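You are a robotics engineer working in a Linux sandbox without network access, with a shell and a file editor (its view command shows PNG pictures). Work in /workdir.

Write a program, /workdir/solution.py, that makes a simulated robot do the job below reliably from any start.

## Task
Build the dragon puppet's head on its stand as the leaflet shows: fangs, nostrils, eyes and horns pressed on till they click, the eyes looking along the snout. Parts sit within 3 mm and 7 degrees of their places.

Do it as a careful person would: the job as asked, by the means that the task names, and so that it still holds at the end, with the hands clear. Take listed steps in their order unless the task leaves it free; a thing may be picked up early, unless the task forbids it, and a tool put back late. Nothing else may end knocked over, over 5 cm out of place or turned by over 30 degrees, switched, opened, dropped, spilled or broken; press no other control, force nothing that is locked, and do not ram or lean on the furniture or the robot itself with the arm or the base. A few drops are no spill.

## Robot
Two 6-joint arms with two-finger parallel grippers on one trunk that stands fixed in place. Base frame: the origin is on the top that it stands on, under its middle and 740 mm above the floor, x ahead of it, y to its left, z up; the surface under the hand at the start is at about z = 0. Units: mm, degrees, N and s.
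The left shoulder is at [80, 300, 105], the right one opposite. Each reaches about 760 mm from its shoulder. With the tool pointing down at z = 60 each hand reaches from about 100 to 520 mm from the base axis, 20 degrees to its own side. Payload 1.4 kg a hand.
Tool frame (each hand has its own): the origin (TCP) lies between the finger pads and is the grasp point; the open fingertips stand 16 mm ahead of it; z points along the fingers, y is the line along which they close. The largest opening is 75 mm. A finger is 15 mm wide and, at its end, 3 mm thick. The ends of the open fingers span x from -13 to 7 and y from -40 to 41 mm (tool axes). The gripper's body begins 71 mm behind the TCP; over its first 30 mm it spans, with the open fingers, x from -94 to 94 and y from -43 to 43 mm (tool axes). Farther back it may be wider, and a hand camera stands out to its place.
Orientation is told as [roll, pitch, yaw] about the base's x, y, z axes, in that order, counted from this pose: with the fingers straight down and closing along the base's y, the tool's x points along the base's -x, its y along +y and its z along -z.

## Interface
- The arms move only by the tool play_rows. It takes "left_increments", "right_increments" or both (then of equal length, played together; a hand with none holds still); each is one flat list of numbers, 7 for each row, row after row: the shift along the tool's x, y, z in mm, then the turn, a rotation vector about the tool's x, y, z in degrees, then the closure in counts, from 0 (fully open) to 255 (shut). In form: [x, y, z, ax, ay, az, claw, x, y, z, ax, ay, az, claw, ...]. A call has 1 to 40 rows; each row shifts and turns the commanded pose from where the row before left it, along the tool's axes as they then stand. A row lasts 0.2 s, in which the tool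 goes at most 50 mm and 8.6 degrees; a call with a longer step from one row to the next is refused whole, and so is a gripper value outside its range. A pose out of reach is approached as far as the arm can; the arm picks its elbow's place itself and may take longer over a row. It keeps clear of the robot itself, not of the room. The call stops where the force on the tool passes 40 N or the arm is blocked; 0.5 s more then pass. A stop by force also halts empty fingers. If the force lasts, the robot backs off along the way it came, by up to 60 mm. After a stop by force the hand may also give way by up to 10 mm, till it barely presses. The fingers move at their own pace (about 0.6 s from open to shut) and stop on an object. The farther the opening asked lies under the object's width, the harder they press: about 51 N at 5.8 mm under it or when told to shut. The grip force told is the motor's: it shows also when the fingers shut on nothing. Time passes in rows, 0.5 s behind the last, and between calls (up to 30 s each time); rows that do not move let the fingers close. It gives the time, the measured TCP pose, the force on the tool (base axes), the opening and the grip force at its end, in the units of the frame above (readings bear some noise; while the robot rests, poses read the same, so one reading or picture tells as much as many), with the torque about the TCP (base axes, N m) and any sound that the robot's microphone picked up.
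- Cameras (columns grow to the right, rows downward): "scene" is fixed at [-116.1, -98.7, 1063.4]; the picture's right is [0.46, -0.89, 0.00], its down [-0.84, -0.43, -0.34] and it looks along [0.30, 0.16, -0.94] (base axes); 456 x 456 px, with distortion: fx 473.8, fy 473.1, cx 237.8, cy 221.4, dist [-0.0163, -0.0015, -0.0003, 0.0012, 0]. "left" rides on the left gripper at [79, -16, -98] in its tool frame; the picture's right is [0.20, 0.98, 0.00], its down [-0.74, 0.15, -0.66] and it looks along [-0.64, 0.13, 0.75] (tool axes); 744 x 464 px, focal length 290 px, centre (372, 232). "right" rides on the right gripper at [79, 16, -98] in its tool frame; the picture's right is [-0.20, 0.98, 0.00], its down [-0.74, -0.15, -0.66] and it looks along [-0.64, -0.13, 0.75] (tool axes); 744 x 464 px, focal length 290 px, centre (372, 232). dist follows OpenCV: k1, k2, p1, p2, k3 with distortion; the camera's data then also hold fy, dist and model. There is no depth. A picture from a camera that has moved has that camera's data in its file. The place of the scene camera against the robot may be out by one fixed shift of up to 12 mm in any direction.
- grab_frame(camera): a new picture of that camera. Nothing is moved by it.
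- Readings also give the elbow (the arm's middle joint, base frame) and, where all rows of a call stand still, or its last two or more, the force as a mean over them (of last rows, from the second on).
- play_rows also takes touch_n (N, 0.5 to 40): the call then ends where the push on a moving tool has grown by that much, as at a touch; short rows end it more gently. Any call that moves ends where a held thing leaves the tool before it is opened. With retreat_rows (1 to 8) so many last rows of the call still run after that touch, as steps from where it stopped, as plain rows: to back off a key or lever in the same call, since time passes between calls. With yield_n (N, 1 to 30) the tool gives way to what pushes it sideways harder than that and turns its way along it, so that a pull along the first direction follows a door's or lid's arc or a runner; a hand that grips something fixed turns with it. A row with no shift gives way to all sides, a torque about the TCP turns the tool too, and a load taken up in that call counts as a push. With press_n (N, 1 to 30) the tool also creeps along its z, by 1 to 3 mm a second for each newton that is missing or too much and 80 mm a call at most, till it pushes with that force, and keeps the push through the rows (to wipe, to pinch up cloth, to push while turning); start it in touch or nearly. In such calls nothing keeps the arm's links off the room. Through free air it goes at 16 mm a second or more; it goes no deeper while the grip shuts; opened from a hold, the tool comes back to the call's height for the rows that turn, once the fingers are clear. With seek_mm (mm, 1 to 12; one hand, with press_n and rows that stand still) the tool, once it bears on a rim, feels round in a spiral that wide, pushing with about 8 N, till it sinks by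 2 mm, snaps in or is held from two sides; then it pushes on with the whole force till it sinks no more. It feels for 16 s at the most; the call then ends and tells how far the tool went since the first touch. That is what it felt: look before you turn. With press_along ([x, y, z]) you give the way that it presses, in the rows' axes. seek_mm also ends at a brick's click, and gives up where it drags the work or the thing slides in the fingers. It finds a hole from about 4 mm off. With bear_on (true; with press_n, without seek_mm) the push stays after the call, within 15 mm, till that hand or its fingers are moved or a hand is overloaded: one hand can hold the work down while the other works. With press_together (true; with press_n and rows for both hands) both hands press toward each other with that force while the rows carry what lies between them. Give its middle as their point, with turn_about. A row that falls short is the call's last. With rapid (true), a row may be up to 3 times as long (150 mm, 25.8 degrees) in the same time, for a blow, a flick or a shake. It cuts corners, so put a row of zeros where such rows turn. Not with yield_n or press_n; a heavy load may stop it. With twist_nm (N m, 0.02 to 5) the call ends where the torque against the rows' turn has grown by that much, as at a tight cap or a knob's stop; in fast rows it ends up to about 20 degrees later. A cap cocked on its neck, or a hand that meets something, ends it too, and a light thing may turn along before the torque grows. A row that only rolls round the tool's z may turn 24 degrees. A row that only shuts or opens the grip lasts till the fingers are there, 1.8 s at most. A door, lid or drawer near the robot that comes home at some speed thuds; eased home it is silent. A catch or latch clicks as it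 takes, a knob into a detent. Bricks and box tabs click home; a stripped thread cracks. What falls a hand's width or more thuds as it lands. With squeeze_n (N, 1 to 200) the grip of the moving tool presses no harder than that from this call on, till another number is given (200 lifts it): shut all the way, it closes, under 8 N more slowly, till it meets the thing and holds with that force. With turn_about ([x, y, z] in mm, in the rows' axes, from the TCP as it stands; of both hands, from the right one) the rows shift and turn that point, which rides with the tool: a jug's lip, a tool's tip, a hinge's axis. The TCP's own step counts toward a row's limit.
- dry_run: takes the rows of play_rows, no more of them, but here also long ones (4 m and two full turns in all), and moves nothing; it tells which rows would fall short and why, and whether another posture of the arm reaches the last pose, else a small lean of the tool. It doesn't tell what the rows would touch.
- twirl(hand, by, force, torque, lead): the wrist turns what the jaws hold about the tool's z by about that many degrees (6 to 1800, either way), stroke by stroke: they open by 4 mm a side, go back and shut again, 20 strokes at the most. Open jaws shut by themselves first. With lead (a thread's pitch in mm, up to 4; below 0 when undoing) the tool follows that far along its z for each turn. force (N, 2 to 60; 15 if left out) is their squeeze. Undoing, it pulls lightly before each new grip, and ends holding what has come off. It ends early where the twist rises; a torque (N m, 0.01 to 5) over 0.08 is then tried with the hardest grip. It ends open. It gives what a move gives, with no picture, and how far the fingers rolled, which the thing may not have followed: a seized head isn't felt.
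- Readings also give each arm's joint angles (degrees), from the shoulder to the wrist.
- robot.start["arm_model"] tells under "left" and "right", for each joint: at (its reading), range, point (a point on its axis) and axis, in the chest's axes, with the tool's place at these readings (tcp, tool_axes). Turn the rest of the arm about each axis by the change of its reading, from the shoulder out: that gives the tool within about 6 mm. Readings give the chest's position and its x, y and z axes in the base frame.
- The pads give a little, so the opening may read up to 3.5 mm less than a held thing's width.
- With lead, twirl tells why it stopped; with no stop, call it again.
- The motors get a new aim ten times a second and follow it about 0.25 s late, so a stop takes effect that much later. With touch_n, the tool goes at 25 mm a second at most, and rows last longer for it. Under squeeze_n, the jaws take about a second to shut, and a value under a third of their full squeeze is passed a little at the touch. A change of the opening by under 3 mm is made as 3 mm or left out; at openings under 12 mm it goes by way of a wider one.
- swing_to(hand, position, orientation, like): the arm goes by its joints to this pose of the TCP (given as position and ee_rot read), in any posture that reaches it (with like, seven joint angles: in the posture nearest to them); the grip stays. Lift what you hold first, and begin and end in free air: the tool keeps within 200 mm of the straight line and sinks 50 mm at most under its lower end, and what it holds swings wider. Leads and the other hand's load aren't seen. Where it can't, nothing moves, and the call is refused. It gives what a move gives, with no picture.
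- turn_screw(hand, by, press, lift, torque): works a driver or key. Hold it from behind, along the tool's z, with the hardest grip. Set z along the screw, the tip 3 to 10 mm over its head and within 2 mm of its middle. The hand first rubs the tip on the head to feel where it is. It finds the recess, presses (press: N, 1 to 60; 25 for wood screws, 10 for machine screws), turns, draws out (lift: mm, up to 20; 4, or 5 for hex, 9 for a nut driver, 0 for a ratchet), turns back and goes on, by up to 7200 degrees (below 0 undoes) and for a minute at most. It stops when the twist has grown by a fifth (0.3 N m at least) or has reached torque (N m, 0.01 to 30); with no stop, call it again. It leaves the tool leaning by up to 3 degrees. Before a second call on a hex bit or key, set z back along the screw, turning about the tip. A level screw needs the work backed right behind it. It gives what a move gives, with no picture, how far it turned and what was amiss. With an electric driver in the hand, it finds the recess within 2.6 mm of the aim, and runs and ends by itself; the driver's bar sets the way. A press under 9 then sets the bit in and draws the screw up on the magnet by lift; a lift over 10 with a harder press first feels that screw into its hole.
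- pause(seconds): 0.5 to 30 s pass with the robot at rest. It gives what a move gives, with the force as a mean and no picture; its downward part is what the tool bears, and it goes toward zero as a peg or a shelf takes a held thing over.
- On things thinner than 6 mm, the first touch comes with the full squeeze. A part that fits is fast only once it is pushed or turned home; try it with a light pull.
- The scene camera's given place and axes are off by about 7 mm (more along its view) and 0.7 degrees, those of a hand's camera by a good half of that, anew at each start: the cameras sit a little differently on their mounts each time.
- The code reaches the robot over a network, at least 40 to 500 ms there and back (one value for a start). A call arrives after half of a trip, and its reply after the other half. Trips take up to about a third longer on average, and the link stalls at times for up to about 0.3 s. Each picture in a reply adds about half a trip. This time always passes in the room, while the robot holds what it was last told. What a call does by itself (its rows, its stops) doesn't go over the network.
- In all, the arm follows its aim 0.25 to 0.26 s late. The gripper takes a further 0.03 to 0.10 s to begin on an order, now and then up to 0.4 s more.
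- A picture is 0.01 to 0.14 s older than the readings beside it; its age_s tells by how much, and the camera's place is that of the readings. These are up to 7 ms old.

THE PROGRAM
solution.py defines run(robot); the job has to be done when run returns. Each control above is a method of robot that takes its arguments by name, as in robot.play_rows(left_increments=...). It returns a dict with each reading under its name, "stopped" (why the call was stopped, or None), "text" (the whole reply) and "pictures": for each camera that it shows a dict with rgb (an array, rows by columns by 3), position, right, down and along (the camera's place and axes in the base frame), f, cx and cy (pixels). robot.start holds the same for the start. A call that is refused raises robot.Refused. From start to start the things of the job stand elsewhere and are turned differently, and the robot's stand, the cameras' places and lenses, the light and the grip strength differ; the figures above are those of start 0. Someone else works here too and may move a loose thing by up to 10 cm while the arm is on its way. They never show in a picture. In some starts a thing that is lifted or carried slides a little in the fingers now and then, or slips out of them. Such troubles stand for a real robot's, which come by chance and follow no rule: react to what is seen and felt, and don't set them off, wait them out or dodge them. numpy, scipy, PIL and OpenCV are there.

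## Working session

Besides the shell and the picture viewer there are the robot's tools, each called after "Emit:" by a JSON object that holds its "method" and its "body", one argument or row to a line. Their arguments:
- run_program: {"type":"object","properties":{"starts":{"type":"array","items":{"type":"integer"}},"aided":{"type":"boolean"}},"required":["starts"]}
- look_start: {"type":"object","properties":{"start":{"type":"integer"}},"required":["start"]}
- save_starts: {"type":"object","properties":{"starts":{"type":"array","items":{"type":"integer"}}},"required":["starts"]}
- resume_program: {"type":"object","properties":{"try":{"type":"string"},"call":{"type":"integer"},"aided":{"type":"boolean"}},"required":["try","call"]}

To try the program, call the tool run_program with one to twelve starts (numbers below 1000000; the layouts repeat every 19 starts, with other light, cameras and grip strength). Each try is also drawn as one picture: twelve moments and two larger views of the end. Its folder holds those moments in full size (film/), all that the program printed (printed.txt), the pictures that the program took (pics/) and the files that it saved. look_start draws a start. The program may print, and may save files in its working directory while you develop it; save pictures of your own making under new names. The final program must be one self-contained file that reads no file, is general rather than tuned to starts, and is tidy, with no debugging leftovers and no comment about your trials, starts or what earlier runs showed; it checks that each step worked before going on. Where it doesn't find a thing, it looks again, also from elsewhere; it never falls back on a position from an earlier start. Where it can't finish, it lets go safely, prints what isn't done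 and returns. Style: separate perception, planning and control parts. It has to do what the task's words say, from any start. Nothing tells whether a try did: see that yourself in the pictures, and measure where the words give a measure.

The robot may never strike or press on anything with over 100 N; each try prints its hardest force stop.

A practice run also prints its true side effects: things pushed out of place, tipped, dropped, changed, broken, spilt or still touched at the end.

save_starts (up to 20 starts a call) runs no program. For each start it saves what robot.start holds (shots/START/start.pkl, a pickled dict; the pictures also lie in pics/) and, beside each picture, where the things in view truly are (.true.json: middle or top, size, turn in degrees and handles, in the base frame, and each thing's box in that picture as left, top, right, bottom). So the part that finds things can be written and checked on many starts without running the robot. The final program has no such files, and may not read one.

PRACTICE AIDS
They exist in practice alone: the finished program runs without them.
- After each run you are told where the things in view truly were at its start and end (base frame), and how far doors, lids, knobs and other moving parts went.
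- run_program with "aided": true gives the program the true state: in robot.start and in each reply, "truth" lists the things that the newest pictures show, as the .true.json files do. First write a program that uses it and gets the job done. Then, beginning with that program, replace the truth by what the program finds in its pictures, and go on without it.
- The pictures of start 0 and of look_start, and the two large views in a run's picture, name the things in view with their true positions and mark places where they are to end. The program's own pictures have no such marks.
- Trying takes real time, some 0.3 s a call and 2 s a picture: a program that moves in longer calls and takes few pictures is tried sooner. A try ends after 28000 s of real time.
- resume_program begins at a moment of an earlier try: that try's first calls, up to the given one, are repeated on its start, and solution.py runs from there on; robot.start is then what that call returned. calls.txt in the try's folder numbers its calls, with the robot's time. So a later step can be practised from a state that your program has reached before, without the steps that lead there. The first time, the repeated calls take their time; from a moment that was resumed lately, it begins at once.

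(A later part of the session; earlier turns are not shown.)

Emit:
{"method": "run_program", "body": {
  "starts": [1,2,7,15,3,4,6,9,11,14,18,21],
  "aided": true
}}

```text
start 1: the program ran to its end; ended at 2862 s after 1350 calls; force stops 0; side effects: none; picture: runs/032_start1/film.png
truly, at the start (base frame, mm): lower jaw middle [345.0, 272.0, 28.0], turned -90.0 degrees; red tongue middle [205.0, 277.0, 14.0], turned 124.0 degrees; dragon skull middle [478.0, 359.0, 38.0], turned -61.0 degrees; yellow locking pin middle [177.0, -183.0, 11.0], turned 95.0 degrees; orange snout crest middle [410.0, -245.0, 31.0], turned -90.0 degrees; red neck frill middle [465.0, -295.0, 48.0], turned -90.0 degrees; purple ear middle [410.0, -320.0, 36.0], turned -90.0 degrees; purple ear middle [410.0, -370.0, 36.0], turned -90.0 degrees; white fang middle [281.0, -52.0, 15.0], turned 24.0 degrees; white fang middle [255.0, -61.0, 15.0], turned -7.0 degrees; white fang middle [234.0, 195.0, 15.0], turned 72.0 degrees; white fang middle [192.0, -68.0, 8.0], turned -120.0 degrees; lime nostril middle [338.0, -341.0, 15.0], turned -139.0 degrees; round eye middle [208.0, -396.0, 22.0], turned -155.0 degrees; yellow horn middle [333.0, -464.0, 6.0], turned 127.0 degrees; lime nostril middle [133.0, -231.0, 6.0], turned -41.0 degrees
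truly, at the end (base frame, mm): lower jaw middle [370.0, -13.0, 83.0], turned -90.0 degrees; red tongue middle [370.0, 63.0, 87.0], turned -90.0 degrees; dragon skull middle [371.0, -9.0, 117.0], turned -90.0 degrees; yellow locking pin middle [359.0, -108.0, 92.0], turned -90.0 degrees; orange snout crest middle [371.0, 52.0, 133.0], turned -90.0 degrees; red neck frill middle [371.0, -119.0, 168.0], turned 180.0 degrees; purple ear middle [353.0, -83.0, 156.0], turned 90.0 degrees; purple ear middle [389.0, -83.0, 156.0], turned 90.0 degrees; white fang middle [353.0, 83.0, 91.0], turned -162.0 degrees; white fang middle [353.0, 43.0, 91.0], turned -153.0 degrees; lime nostril middle [383.0, 97.0, 130.0], turned -138.0 degrees; round eye middle [386.0, -9.0, 155.0], turned -93.0 degrees; yellow horn middle [354.0, -48.0, 168.0], turned -95.0 degrees; lime nostril middle [358.0, 97.0, 130.0], turned 41.0 degrees; round eye middle [356.0, -9.0, 155.0], turned -91.0 degrees; yellow horn middle [388.0, -48.0, 168.0], turned -70.0 degrees
ja45 to54 fa68 fa84 fa85 fa111 sk67 pi65 cr63 no95 no102 ey48 ey55 ea48 ea51 ho125 ho69 fr42 undone: 69min

start 2: the program ran to its end; ended at 4188 s after 1585 calls; force stops 0; side effects: none; picture: runs/032_start2/film.png
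truly, at the start (base frame, mm): lower jaw middle [345.0, 472.0, 28.0], turned -90.0 degrees; red tongue middle [216.0, 524.0, 14.0], turned 165.0 degrees; dragon skull middle [440.0, 479.0, 44.0], turned -90.0 degrees; yellow locking pin middle [298.0, 55.0, 15.0], turned 4.0 degrees; orange snout crest middle [410.0, -45.0, 31.0], turned -90.0 degrees; red neck frill middle [465.0, -95.0, 48.0], turned -90.0 degrees; purple ear middle [410.0, -120.0, 36.0], turned -90.0 degrees; purple ear middle [410.0, -170.0, 36.0], turned -90.0 degrees; white fang middle [188.0, 443.0, 6.0], turned 30.0 degrees; white fang middle [275.0, 457.0, 15.0], turned 83.0 degrees; white fang middle [215.0, 96.0, 15.0], turned -24.0 degrees; lime nostril middle [298.0, -140.0, 15.0], turned -81.0 degrees; round eye middle [211.0, -283.0, 12.0], turned 159.0 degrees; yellow horn middle [155.0, -26.0, 6.0], turned -178.0 degrees; lime nostril middle [345.0, -37.0, 15.0], turned 94.0 degrees; round eye middle [102.0, -82.0, 13.0], turned 31.0 degrees
truly, at the end (base frame, mm): lower jaw middle [370.0, 187.0, 83.0], turned -90.0 degrees; red tongue middle [370.0, 263.0, 87.0], turned -90.0 degrees; dragon skull middle [371.0, 191.0, 117.0], turned -91.0 degrees; yellow locking pin middle [359.0, 92.0, 92.0], turned -89.0 degrees; orange snout crest middle [372.0, 252.0, 133.0], turned -91.0 degrees; white fang middle [353.0, 243.0, 91.0], turned -40.0 degrees; white fang middle [353.0, 283.0, 91.0], turned 148.0 degrees; lime nostril middle [360.0, 297.0, 130.0], turned -81.0 degrees; round eye middle [356.0, 191.0, 155.0], turned -91.0 degrees; yellow horn middle [388.0, 152.0, 168.0], turned 169.0 degrees; lime nostril middle [385.0, 297.0, 130.0], turned -23.0 degrees; round eye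 middle [386.0, 191.0, 155.0], turned -90.0 degrees; yellow horn middle [354.0, 152.0, 168.0], turned 120.0 degrees
ja45 to48 fa88 fa174 fa123 fa128 sk44 pi76 cr74 no57 no78 ey73 ey114 ea38 ea47 ho116 ho87 fr94 undone: 90min

start 7: the program ran to its end; ended at 3143 s after 1434 calls; force stops 0; side effects: none; picture: runs/032_start7/film.png
truly, at the start (base frame, mm): lower jaw middle [345.0, 372.0, 28.0], turned -90.0 degrees; red tongue middle [255.0, 425.0, 14.0], turned -90.0 degrees; dragon skull middle [440.0, 379.0, 44.0], turned -90.0 degrees; yellow locking pin middle [292.0, -15.0, 15.0], turned -166.0 degrees; orange snout crest middle [410.0, -145.0, 31.0], turned -90.0 degrees; red neck frill middle [465.0, -195.0, 48.0], turned -90.0 degrees; purple ear middle [410.0, -220.0, 36.0], turned -90.0 degrees; purple ear middle [410.0, -270.0, 36.0], turned -90.0 degrees; white fang middle [287.0, 322.0, 15.0], turned 30.0 degrees; white fang middle [250.0, 215.0, 18.0], turned -90.0 degrees; white fang middle [212.0, 329.0, 15.0], turned 28.0 degrees; lime nostril middle [375.0, -326.0, 15.0], turned 51.0 degrees; round eye middle [89.0, -164.0, 13.0], turned -78.0 degrees; yellow horn middle [219.0, -319.0, 16.0], turned -168.0 degrees; lime nostril middle [222.0, -249.0, 15.0], turned -53.0 degrees; round eye middle [319.0, -116.0, 22.0], turned -144.0 degrees
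truly, at the end (base frame, mm): lower jaw middle [370.0, 87.0, 83.0], turned -90.0 degrees; dragon skull middle [370.0, 91.0, 117.0], turned -90.0 degrees; yellow locking pin middle [359.0, -8.0, 92.0], turned -90.0 degrees; orange snout crest middle [370.0, 153.0, 133.0], turned 90.0 degrees; red neck frill middle [371.0, -20.0, 168.0], turned -180.0 degrees; purple ear middle [389.0, 18.0, 156.0], turned -90.0 degrees; purple ear middle [352.0, 18.0, 156.0], turned -90.0 degrees; lime nostril middle [358.0, 197.0, 130.0], turned 16.0 degrees; round eye middle [355.0, 91.0, 155.0], turned -90.0 degrees; yellow horn middle [354.0, 52.0, 168.0], turned -161.0 degrees; lime nostril middle [383.0, 197.0, 130.0], turned -64.0 degrees; round eye middle [385.0, 91.0, 155.0], turned -90.0 degrees; yellow horn middle [388.0, 52.0, 168.0], turned 122.0 degrees
ja56 to46 fa43 fa47 fa70 fa107 sk44 pi55 cr81 no78 no80 ey78 ey140 ea61 ea60 ho93 ho106 fr55 undone: 71min

start 15: the program ran to its end; ended at 3857 s after 1644 calls; force stops 0; side effects: none; picture: runs/032_start15/film.png
truly, at the start (base frame, mm): lower jaw middle [368.0, 229.0, 28.0], turned -81.0 degrees; red tongue middle [255.0, 225.0, 14.0], turned -90.0 degrees; dragon skull middle [475.0, 182.0, 43.0], turned 83.0 degrees; yellow locking pin middle [269.0, -289.0, 15.0], turned 156.0 degrees; orange snout crest middle [410.0, -345.0, 31.0], turned -90.0 degrees; red neck frill middle [465.0, -395.0, 48.0], turned -90.0 degrees; purple ear middle [410.0, -420.0, 36.0], turned -90.0 degrees; purple ear middle [410.0, -470.0, 36.0], turned -90.0 degrees; white fang middle [224.0, 93.0, 15.0], turned 30.0 degrees; white fang middle [289.0, 152.0, 15.0], turned -29.0 degrees; white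 fang middle [193.0, -197.0, 6.0], turned -70.0 degrees; white fang middle [218.0, -160.0, 15.0], turned 80.0 degrees; lime nostril middle [202.0, -485.0, 15.0], turned -162.0 degrees; round eye middle [206.0, -286.0, 22.0], turned -54.0 degrees; yellow horn middle [386.0, -506.0, 15.0], turned -23.0 degrees; round eye middle [188.0, -380.0, 13.0], turned -180.0 degrees
truly, at the end (base frame, mm): lower jaw middle [370.0, -113.0, 83.0], turned -90.0 degrees; red tongue middle [370.0, -37.0, 87.0], turned -89.0 degrees; dragon skull middle [371.0, -108.0, 117.0], turned -90.0 degrees; yellow locking pin middle [359.0, -207.0, 92.0], turned -90.0 degrees; orange snout crest middle [371.0, -46.0, 133.0], turned -90.0 degrees; red neck frill middle [370.0, -219.0, 168.0], turned 0.0 degrees; purple ear middle [353.0, -182.0, 156.0], turned 90.0 degrees; purple ear middle [389.0, -183.0, 156.0], turned 90.0 degrees; lime nostril middle [383.0, -2.0, 130.0], turned -18.0 degrees; round eye middle [356.0, -108.0, 155.0], turned -89.0 degrees; yellow horn middle [354.0, -147.0, 168.0], turned 124.0 degrees; lime nostril middle [358.0, -2.0, 130.0], turned -30.0 degrees; round eye middle [386.0, -108.0, 155.0], turned -91.0 degrees; yellow horn middle [388.0, -147.0, 168.0], turned -105.0 degrees
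ja53 to60 fa89 fa249 fa74 fa117 sk79 pi120 cr42 no83 no69 ey49 ey56 ea46 ea55 ho90 ho121 fr67 ey23 undone: 85min

start 3: the program ran to its end; ended at 3185 s after 1468 calls; force stops 0; side effects: none; picture: runs/032_start3/film.png
truly, at the start (base frame, mm): lower jaw middle [345.0, 372.0, 28.0], turned -90.0 degrees; red tongue middle [234.0, 414.0, 14.0], turned -147.0 degrees; dragon skull middle [440.0, 379.0, 44.0], turned -90.0 degrees; yellow locking pin middle [247.0, -95.0, 15.0], turned 152.0 degrees; orange snout crest middle [410.0, -145.0, 31.0], turned -90.0 degrees; red neck frill middle [465.0, -195.0, 48.0], turned -90.0 degrees; purple ear middle [410.0, -220.0, 36.0], turned -90.0 degrees; purple ear middle [410.0, -270.0, 36.0], turned -90.0 degrees; white fang middle [288.0, 294.0, 15.0], turned 67.0 degrees; white fang middle [219.0, 345.0, 15.0], turned -20.0 degrees; white fang middle [261.0, 12.0, 15.0], turned -44.0 degrees; white fang middle [202.0, 53.0, 15.0], turned 87.0 degrees; lime nostril middle [265.0, -172.0, 15.0], turned 176.0 degrees; round eye middle [133.0, -191.0, 13.0], turned 69.0 degrees; yellow horn middle [344.0, -186.0, 15.0], turned 74.0 degrees; lime nostril middle [138.0, -246.0, 6.0], turned 8.0 degrees
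truly, at the end (base frame, mm): lower jaw middle [370.0, 87.0, 83.0], turned -90.0 degrees; dragon skull middle [372.0, 91.0, 117.0], turned -91.0 degrees; yellow locking pin middle [359.0, -7.0, 92.0], turned -91.0 degrees; orange snout crest middle [372.0, 153.0, 133.0], turned -90.0 degrees; red neck frill middle [370.0, -19.0, 168.0], turned 179.0 degrees; purple ear middle [389.0, 18.0, 156.0], turned -91.0 degrees; purple ear middle [353.0, 17.0, 156.0], turned -90.0 degrees; white fang middle [354.0, 183.0, 91.0], turned -153.0 degrees; white fang middle [354.0, 143.0, 91.0], turned 176.0 degrees; lime nostril middle [385.0, 197.0, 130.0], turned 127.0 degrees; round eye middle [357.0, 92.0, 155.0], turned -89.0 degrees; yellow horn middle [388.0, 52.0, 168.0], turned 118.0 degrees; lime nostril middle [360.0, 198.0, 130.0], turned -172.0 degrees; round eye middle [387.0, 91.0, 155.0], turned -89.0 degrees; yellow horn middle [354.0, 53.0, 168.0], turned 153.0 degrees
ja41 to61 fa73 fa88 fa67 fa116 sk55 pi124 cr111 no76 no74 ey93 ey90 ea52 ea45 ho104 ho72 fr44 undone: 72min

start 4: the program ran to its end; ended at 3594 s after 1397 calls; force stops 0; side effects: none; picture: runs/032_start4/film.png
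truly, at the start (base frame, mm): lower jaw middle [338.0, 547.0, 28.0], turned -79.0 degrees; red tongue middle [196.0, 488.0, 14.0], turned 161.0 degrees; dragon skull middle [440.0, 479.0, 44.0], turned -90.0 degrees; yellow locking pin middle [207.0, 115.0, 14.0], turned 41.0 degrees; orange snout crest middle [410.0, -45.0, 31.0], turned -90.0 degrees; red neck frill middle [465.0, -95.0, 48.0], turned -90.0 degrees; purple ear middle [410.0, -120.0, 36.0], turned -90.0 degrees; purple ear middle [410.0, -170.0, 36.0], turned -90.0 degrees; white fang middle [213.0, 429.0, 15.0], turned 86.0 degrees; white fang middle [257.0, 121.0, 15.0], turned 62.0 degrees; white fang middle [294.0, 150.0, 15.0], turned -50.0 degrees; white fang middle [307.0, 389.0, 15.0], turned 60.0 degrees; lime nostril middle [297.0, 2.0, 15.0], turned 11.0 degrees; round eye middle [111.0, -57.0, 13.0], turned 75.0 degrees; yellow horn middle [386.0, -131.0, 15.0], turned 18.0 degrees; lime nostril middle [292.0, -221.0, 15.0], turned -4.0 degrees
truly, at the end (base frame, mm): lower jaw middle [370.0, 187.0, 83.0], turned -90.0 degrees; red tongue middle [370.0, 263.0, 87.0], turned -89.0 degrees; dragon skull middle [371.0, 191.0, 117.0], turned -90.0 degrees; yellow locking pin middle [358.0, 92.0, 92.0], turned -88.0 degrees; orange snout crest middle [371.0, 252.0, 133.0], turned 90.0 degrees; red neck frill middle [465.0, -95.0, 48.0], turned -90.0 degrees; purple ear middle [410.0, -120.0, 36.0], turned -90.0 degrees; purple ear middle [410.0, -170.0, 36.0], turned -90.0 degrees; lime nostril middle [383.0, 297.0, 130.0], turned 108.0 degrees; round eye middle [111.0, -57.0, 13.0], turned 75.0 degrees; yellow horn middle [386.0, -131.0, 15.0], turned 18.0 degrees; lime nostril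 middle [358.0, 297.0, 130.0], turned 79.0 degrees; round eye middle [386.0, 191.0, 155.0], turned -89.0 degrees; yellow horn middle [184.0, -7.0, 6.0], turned -148.0 degrees
ja52 to51 fa149 fa94 fa135 fa102 sk40 pi91 cr87 no71 no80 ey53 EYE! GAVE UP no eye is in sight undone:eye,ear,ear,horn,horn,frill 75min

start 6: the program ran to its end; ended at 3995 s after 1666 calls; force stops 0; side effects: none; picture: runs/032_start6/film.png
truly, at the start (base frame, mm): lower jaw middle [345.0, 372.0, 28.0], turned -90.0 degrees; red tongue middle [264.0, 396.0, 14.0], turned 77.0 degrees; dragon skull middle [440.0, 379.0, 44.0], turned -90.0 degrees; yellow locking pin middle [214.0, 2.0, 15.0], turned 2.0 degrees; orange snout crest middle [410.0, -145.0, 31.0], turned -90.0 degrees; red neck frill middle [465.0, -195.0, 48.0], turned -90.0 degrees; purple ear middle [410.0, -220.0, 36.0], turned -90.0 degrees; purple ear middle [410.0, -270.0, 36.0], turned -90.0 degrees; white fang middle [231.0, 300.0, 15.0], turned -36.0 degrees; white fang middle [205.0, 329.0, 15.0], turned -26.0 degrees; white fang middle [250.0, 170.0, 18.0], turned -90.0 degrees; lime nostril middle [340.0, -290.0, 15.0], turned -98.0 degrees; round eye middle [142.0, -192.0, 13.0], turned 153.0 degrees; yellow horn middle [155.0, -87.0, 6.0], turned 165.0 degrees; lime nostril middle [190.0, -250.0, 6.0], turned 111.0 degrees; round eye middle [331.0, -190.0, 22.0], turned -104.0 degrees
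truly, at the end (base frame, mm): lower jaw middle [370.0, 86.0, 83.0], turned -90.0 degrees; dragon skull middle [371.0, 90.0, 117.0], turned -90.0 degrees; yellow locking pin middle [359.0, -9.0, 92.0], turned -90.0 degrees; orange snout crest middle [372.0, 152.0, 133.0], turned -90.0 degrees; red neck frill middle [370.0, -23.0, 168.0], turned 180.0 degrees; purple ear middle [389.0, 17.0, 156.0], turned -90.0 degrees; purple ear middle [353.0, 16.0, 156.0], turned -90.0 degrees; lime nostril middle [384.0, 196.0, 130.0], turned -87.0 degrees; round eye middle [386.0, 90.0, 155.0], turned -92.0 degrees; yellow horn middle [388.0, 51.0, 168.0], turned 126.0 degrees; lime nostril middle [359.0, 196.0, 130.0], turned -68.0 degrees; round eye middle [356.0, 90.0, 155.0], turned -92.0 degrees; yellow horn middle [354.0, 51.0, 168.0], turned 165.0 degrees
ja72 to65 fa50 fa160 fa124 fa63 sk52 pi234 cr89 no72 no120 ey60 ey76 ea45 ea47 ho94 ho68 fr94 undone: 87min

start 9: the program ran to its end; ended at 2973 s after 1393 calls; force stops 0; side effects: none; picture: runs/032_start9/film.png
truly, at the start (base frame, mm): lower jaw middle [345.0, 372.0, 28.0], turned -90.0 degrees; red tongue middle [207.0, 401.0, 14.0], turned 114.0 degrees; dragon skull middle [440.0, 379.0, 44.0], turned -90.0 degrees; yellow locking pin middle [271.0, 35.0, 15.0], turned -117.0 degrees; orange snout crest middle [410.0, -145.0, 31.0], turned -90.0 degrees; red neck frill middle [465.0, -195.0, 48.0], turned -90.0 degrees; purple ear middle [410.0, -220.0, 36.0], turned -90.0 degrees; purple ear middle [410.0, -270.0, 36.0], turned -90.0 degrees; white fang middle [260.0, 321.0, 15.0], turned -43.0 degrees; white fang middle [161.0, 37.0, 6.0], turned 138.0 degrees; white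 fang middle [207.0, 292.0, 15.0], turned -58.0 degrees; lime nostril middle [187.0, -89.0, 6.0], turned 81.0 degrees; round eye middle [350.0, -142.0, 22.0], turned 43.0 degrees; yellow horn middle [303.0, -140.0, 15.0], turned -17.0 degrees; lime nostril middle [352.0, -255.0, 15.0], turned 10.0 degrees; round eye middle [138.0, -195.0, 11.0], turned -80.0 degrees
truly, at the end (base frame, mm): lower jaw middle [370.0, 87.0, 83.0], turned -90.0 degrees; dragon skull middle [371.0, 91.0, 117.0], turned -90.0 degrees; yellow locking pin middle [360.0, -8.0, 92.0], turned -90.0 degrees; orange snout crest middle [371.0, 153.0, 133.0], turned -90.0 degrees; red neck frill middle [370.0, -20.0, 168.0], turned 180.0 degrees; purple ear middle [389.0, 18.0, 156.0], turned -90.0 degrees; purple ear middle [353.0, 17.0, 156.0], turned -90.0 degrees; lime nostril middle [383.0, 197.0, 130.0], turned -126.0 degrees; round eye middle [386.0, 91.0, 155.0], turned -90.0 degrees; yellow horn middle [388.0, 52.0, 168.0], turned 123.0 degrees; lime nostril middle [358.0, 197.0, 130.0], turned -27.0 degrees; round eye middle [356.0, 91.0, 155.0], turned -92.0 degrees; yellow horn middle [354.0, 52.0, 168.0], turned 9.0 degrees
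ja49 to44 fa85 fa94 fa69 fa110 sk62 pi56 cr77 no81 no68 ey75 ey117 ea51 ea51 ho91 ho74 fr59 undone: 70min

start 11: the program ran to its end; ended at 3330 s after 1506 calls; force stops 0; side effects: none; picture: runs/032_start11/film.png
truly, at the start (base frame, mm): lower jaw middle [345.0, 372.0, 28.0], turned -90.0 degrees; dragon skull middle [440.0, 379.0, 44.0], turned -90.0 degrees; yellow locking pin middle [320.0, -52.0, 15.0], turned -154.0 degrees; orange snout crest middle [410.0, -145.0, 31.0], turned -90.0 degrees; red neck frill middle [465.0, -195.0, 48.0], turned -90.0 degrees; purple ear middle [410.0, -220.0, 36.0], turned -90.0 degrees; purple ear middle [410.0, -270.0, 36.0], turned -90.0 degrees; white fang middle [276.0, 321.0, 15.0], turned 130.0 degrees; white fang middle [290.0, 349.0, 15.0], turned -20.0 degrees; lime nostril middle [365.0, -205.0, 15.0], turned 79.0 degrees; round eye middle [346.0, -168.0, 22.0], turned -166.0 degrees; yellow horn middle [217.0, -322.0, 16.0], turned -143.0 degrees; lime nostril middle [394.0, -327.0, 15.0], turned -126.0 degrees; round eye middle [325.0, -328.0, 22.0], turned 79.0 degrees; yellow horn middle [328.0, -272.0, 16.0], turned 1.0 degrees; head stand middle [370.0, 95.0, 42.0], turned -90.0 degrees
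truly, at the end (base frame, mm): lower jaw middle [370.0, 87.0, 83.0], turned -90.0 degrees; dragon skull middle [370.0, 92.0, 117.0], turned -90.0 degrees; yellow locking pin middle [360.0, -7.0, 92.0], turned 91.0 degrees; orange snout crest middle [370.0, 153.0, 133.0], turned -90.0 degrees; red neck frill middle [371.0, -19.0, 168.0], turned -179.0 degrees; purple ear middle [352.0, 17.0, 156.0], turned -90.0 degrees; purple ear middle [388.0, 18.0, 156.0], turned -90.0 degrees; white fang middle [353.0, 183.0, 91.0], turned -2.0 degrees; white fang middle [354.0, 143.0, 91.0], turned -100.0 degrees; lime nostril middle [358.0, 198.0, 130.0], turned 177.0 degrees; round eye middle [385.0, 92.0, 155.0], turned -91.0 degrees; yellow horn middle [353.0, 53.0, 168.0], turned 155.0 degrees; lime nostril middle [383.0, 198.0, 130.0], turned -135.0 degrees; round eye middle [355.0, 92.0, 155.0], turned -90.0 degrees; yellow horn middle [387.0, 53.0, 168.0], turned 132.0 degrees
ja42 to38 fa166 fa109 fa114 fa75 sk49 pi101 cr74 no92 no63 ey68 ey88 ea52 ea38 ho143 ho68 fr43 undone: 77min

start 14: the program ran to its end; ended at 3401 s after 1428 calls; force stops 0; side effects: none; picture: runs/032_start14/film.png
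truly, at the start (base frame, mm): lower jaw middle [345.0, 272.0, 28.0], turned -90.0 degrees; red tongue middle [238.0, 308.0, 14.0], turned 89.0 degrees; dragon skull middle [440.0, 279.0, 44.0], turned -90.0 degrees; yellow locking pin middle [232.0, -84.0, 15.0], turned -2.0 degrees; orange snout crest middle [410.0, -245.0, 31.0], turned -90.0 degrees; red neck frill middle [465.0, -295.0, 48.0], turned -90.0 degrees; purple ear middle [410.0, -320.0, 36.0], turned -90.0 degrees; purple ear middle [410.0, -370.0, 36.0], turned -90.0 degrees; white fang middle [194.0, 205.0, 6.0], turned -171.0 degrees; white fang middle [296.0, -158.0, 15.0], turned -60.0 degrees; white fang middle [250.0, 70.0, 18.0], turned -90.0 degrees; lime nostril middle [180.0, -200.0, 6.0], turned -16.0 degrees; round eye middle [285.0, -271.0, 22.0], turned -27.0 degrees; yellow horn middle [199.0, -312.0, 16.0], turned -131.0 degrees; lime nostril middle [313.0, -455.0, 6.0], turned -67.0 degrees; round eye middle [213.0, -414.0, 22.0], turned -31.0 degrees
truly, at the end (base frame, mm): lower jaw middle [370.0, -14.0, 83.0], turned -90.0 degrees; red tongue middle [369.0, 63.0, 87.0], turned -89.0 degrees; dragon skull middle [370.0, -10.0, 117.0], turned -90.0 degrees; yellow locking pin middle [360.0, -109.0, 92.0], turned -89.0 degrees; orange snout crest middle [370.0, 52.0, 133.0], turned -90.0 degrees; red neck frill middle [370.0, -121.0, 168.0], turned -180.0 degrees; purple ear middle [353.0, -84.0, 156.0], turned 90.0 degrees; purple ear middle [388.0, -83.0, 156.0], turned 90.0 degrees; lime nostril middle [383.0, 96.0, 131.0], turned -67.0 degrees; round eye middle [385.0, -10.0, 155.0], turned -88.0 degrees; yellow horn middle [387.0, -49.0, 168.0], turned -62.0 degrees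; lime nostril middle [358.0, 96.0, 130.0], turned -53.0 degrees; round eye middle [355.0, -10.0, 155.0], turned -89.0 degrees; yellow horn middle [353.0, -49.0, 168.0], turned 169.0 degrees
ja50 to46 fa70 fa89 fa97 fa177 sk62 pi91 cr52 no59 no83 ey63 ey67 ea61 ea62 ho73 ho93 fr43 undone: 77min

start 18: the program ran to its end; ended at 3161 s after 1329 calls; force stops 0; side effects: none; picture: runs/032_start18/film.png
truly, at the start (base frame, mm): lower jaw middle [345.0, 372.0, 28.0], turned -90.0 degrees; red tongue middle [255.0, 425.0, 14.0], turned -90.0 degrees; dragon skull middle [440.0, 379.0, 44.0], turned -90.0 degrees; yellow locking pin middle [302.0, -60.0, 15.0], turned 108.0 degrees; orange snout crest middle [410.0, -145.0, 31.0], turned -90.0 degrees; red neck frill middle [465.0, -195.0, 48.0], turned -90.0 degrees; purple ear middle [410.0, -220.0, 36.0], turned -90.0 degrees; purple ear middle [410.0, -270.0, 36.0], turned -90.0 degrees; white fang middle [203.0, 38.0, 15.0], turned -74.0 degrees; white fang middle [229.0, -1.0, 15.0], turned 19.0 degrees; lime nostril middle [201.0, -217.0, 15.0], turned -135.0 degrees; round eye middle [289.0, -365.0, 13.0], turned 69.0 degrees; yellow horn middle [342.0, -335.0, 15.0], turned -33.0 degrees; lime nostril middle [353.0, -178.0, 15.0], turned 56.0 degrees; round eye middle [363.0, -271.0, 22.0], turned 57.0 degrees; yellow horn middle [281.0, -214.0, 15.0], turned -4.0 degrees
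truly, at the end (base frame, mm): lower jaw middle [370.0, 87.0, 83.0], turned -90.0 degrees; red tongue middle [370.0, 163.0, 87.0], turned -89.0 degrees; dragon skull middle [368.0, 90.0, 117.0], turned -89.0 degrees; yellow locking pin middle [359.0, -9.0, 92.0], turned -90.0 degrees; orange snout crest middle [367.0, 152.0, 133.0], turned -89.0 degrees; red neck frill middle [370.0, -21.0, 168.0], turned -179.0 degrees; purple ear middle [388.0, 17.0, 156.0], turned -88.0 degrees; purple ear middle [352.0, 15.0, 156.0], turned -88.0 degrees; white fang middle [353.0, 142.0, 91.0], turned -165.0 degrees; lime nostril middle [378.0, 197.0, 130.0], turned -108.0 degrees; round eye middle [353.0, 90.0, 155.0], turned -87.0 degrees; yellow horn middle [352.0, 51.0, 168.0], turned -180.0 degrees; lime nostril middle [353.0, 196.0, 130.0], turned 80.0 degrees; round eye middle [383.0, 91.0, 155.0], turned -90.0 degrees; yellow horn middle [386.0, 52.0, 168.0], turned -107.0 degrees
ja44 to60 fa84 fa83 fa75 fa115 sk38 pi88 cr79 no59 no56 ey98 ey76 ea44 ea44 ho81 ho71 fr51 undone: 72min

start 21: the program ran to its end; ended at 4388 s after 1830 calls; force stops 0; side effects: none; picture: runs/032_start21/film.png
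truly, at the start (base frame, mm): lower jaw middle [345.0, 472.0, 28.0], turned -90.0 degrees; red tongue middle [216.0, 524.0, 14.0], turned 165.0 degrees; dragon skull middle [440.0, 479.0, 44.0], turned -90.0 degrees; yellow locking pin middle [298.0, 55.0, 15.0], turned 4.0 degrees; orange snout crest middle [410.0, -45.0, 31.0], turned -90.0 degrees; red neck frill middle [465.0, -95.0, 48.0], turned -90.0 degrees; purple ear middle [410.0, -120.0, 36.0], turned -90.0 degrees; purple ear middle [410.0, -170.0, 36.0], turned -90.0 degrees; white fang middle [246.0, 101.0, 15.0], turned 23.0 degrees; white fang middle [215.0, 96.0, 15.0], turned -24.0 degrees; lime nostril middle [298.0, -140.0, 15.0], turned -81.0 degrees; round eye middle [211.0, -283.0, 12.0], turned 159.0 degrees; yellow horn middle [155.0, -26.0, 6.0], turned -178.0 degrees; lime nostril middle [345.0, -37.0, 15.0], turned 94.0 degrees; round eye middle [102.0, -82.0, 13.0], turned 31.0 degrees; yellow horn middle [382.0, -157.0, 15.0], turned -52.0 degrees
truly, at the end (base frame, mm): lower jaw middle [371.0, 187.0, 83.0], turned -90.0 degrees; red tongue middle [371.0, 263.0, 87.0], turned -90.0 degrees; dragon skull middle [371.0, 192.0, 117.0], turned -90.0 degrees; yellow locking pin middle [360.0, 93.0, 92.0], turned -90.0 degrees; orange snout crest middle [372.0, 254.0, 133.0], turned -90.0 degrees; red neck frill middle [371.0, 81.0, 168.0], turned -1.0 degrees; purple ear middle [389.0, 118.0, 156.0], turned -90.0 degrees; purple ear middle [353.0, 118.0, 156.0], turned -90.0 degrees; white fang middle [354.0, 243.0, 91.0], turned -4.0 degrees; white fang middle [354.0, 283.0, 91.0], turned 167.0 degrees; lime nostril middle [359.0, 298.0, 130.0], turned -69.0 degrees; round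 eye middle [386.0, 192.0, 155.0], turned -92.0 degrees; yellow horn middle [388.0, 153.0, 168.0], turned -145.0 degrees; lime nostril middle [384.0, 298.0, 130.0], turned 106.0 degrees; round eye middle [356.0, 192.0, 155.0], turned -88.0 degrees; yellow horn middle [354.0, 153.0, 168.0], turned 8.0 degrees
ja52 to51 fa136 fa183 fa83 fa71 sk50 pi77 cr76 no53 no54 ey138 ey358 ea42 ea47 ho104 ho68 fr42 pi26 undone: 91min
```

```bash
cd /workdir && cat tr.py | head -30 && python3 tr.py 032_start18 0 2000 skull jaw | head -40
```

```text
"tr.py RUN lo hi kind.. : the truth of some kinds, one line for each change"
import sys; from lg import *
log,first=load(sys.argv[1]); lo,hi=int(sys.argv[2]),int(sys.argv[3]); kinds=sys.argv[4:]; st={}; last=None
for i,(name,k,r) in enumerate(log,first+1):
    if not lo<=i<=hi: continue
    T=r.get('truth') or []; T=T['things'] if isinstance(T,dict) else T
    for kind in kinds:
        s=' '.join(f"{','.join(str(int(c)) for c in t['centre'])}y{t.get('yaw',t.get('turn')):.0f}t{t.get('tilt')}" for t in T if kind in t['name'])
        if s: st[kind]=s
    line=' | '.join(st.get(k,'-') for k in kinds)
    if line!=last: print(i,line); last=line
1 440,379,44y-90t0 | 345,372,28y-90t0
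70 440,379,44y-90t0 | 343,372,46y-90t1
72 440,379,44y-90t0 | 368,90,103y-89t1
77 440,379,44y-90t0 | 370,87,94y-91t0
78 440,379,44y-90t0 | 370,87,93y-90t0
79 440,379,44y-90t0 | 369,87,95y-90t1
80 440,379,44y-90t0 | 370,87,96y-90t1
83 440,379,44y-90t0 | 369,87,86y-90t1
84 440,379,44y-90t0 | 370,87,83y-90t1
88 440,379,44y-90t0 | 370,87,83y-90t0
229 440,379,44y-90t0 | 370,87,83y-90t1
230 440,379,44y-90t0 | 370,87,83y-90t0
384 440,379,44y-90t0 | 370,87,83y-90t1
385 440,379,44y-90t0 | 369,87,84y-90t5
386 440,379,44y-90t0 | 368,87,84y-90t6
388 440,379,44y-90t0 | 369,87,84y-90t5
390 440,379,44y-90t0 | 370,87,83y-90t0
524 438,379,60y-90t1 | 370,87,83y-90t0
526 370,94,144y-90t1 | 370,87,83y-90t0
531 370,89,136y-90t1 | 370,87,83y-90t0
532 369,91,136y-90t1 | 370,87,83y-90t0
533 370,90,137y-90t1 | 370,87,83y-90t0
536 370,90,132y-90t1 | 370,87,83y-90t0
537 370,91,128y-90t1 | 370,87,83y-90t0
538 370,90,123y-90t1 | 370,87,83y-90t0
539 370,90,117y-90t1 | 370,87,83y-90t0
543 370,90,117y-90t0 | 370,87,83y-90t0
626 370,90,117y-89t0 | 370,87,83y-90t0
750 370,91,117y-90t1 | 370,87,83y-90t0
761 370,90,117y-90t0 | 370,87,83y-90t0
764 370,91,117y-90t1 | 370,87,83y-90t0
765 370,90,117y-90t0 | 370,87,83y-90t0
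768 370,91,117y-90t0 | 370,87,83y-90t0
769 368,90,117y-89t0 | 370,87,83y-89t0
813 368,91,117y-89t0 | 370,87,83y-89t0
817 368,90,117y-89t0 | 370,87,83y-90t0
821 368,90,117y-89t0 | 370,86,83y-90t0
822 368,90,117y-89t0 | 370,87,83y-90t0
992 368,91,117y-89t0 | 370,87,83y-90t0
1164 368,90,117y-89t0 | 370,87,83y-90t0
```

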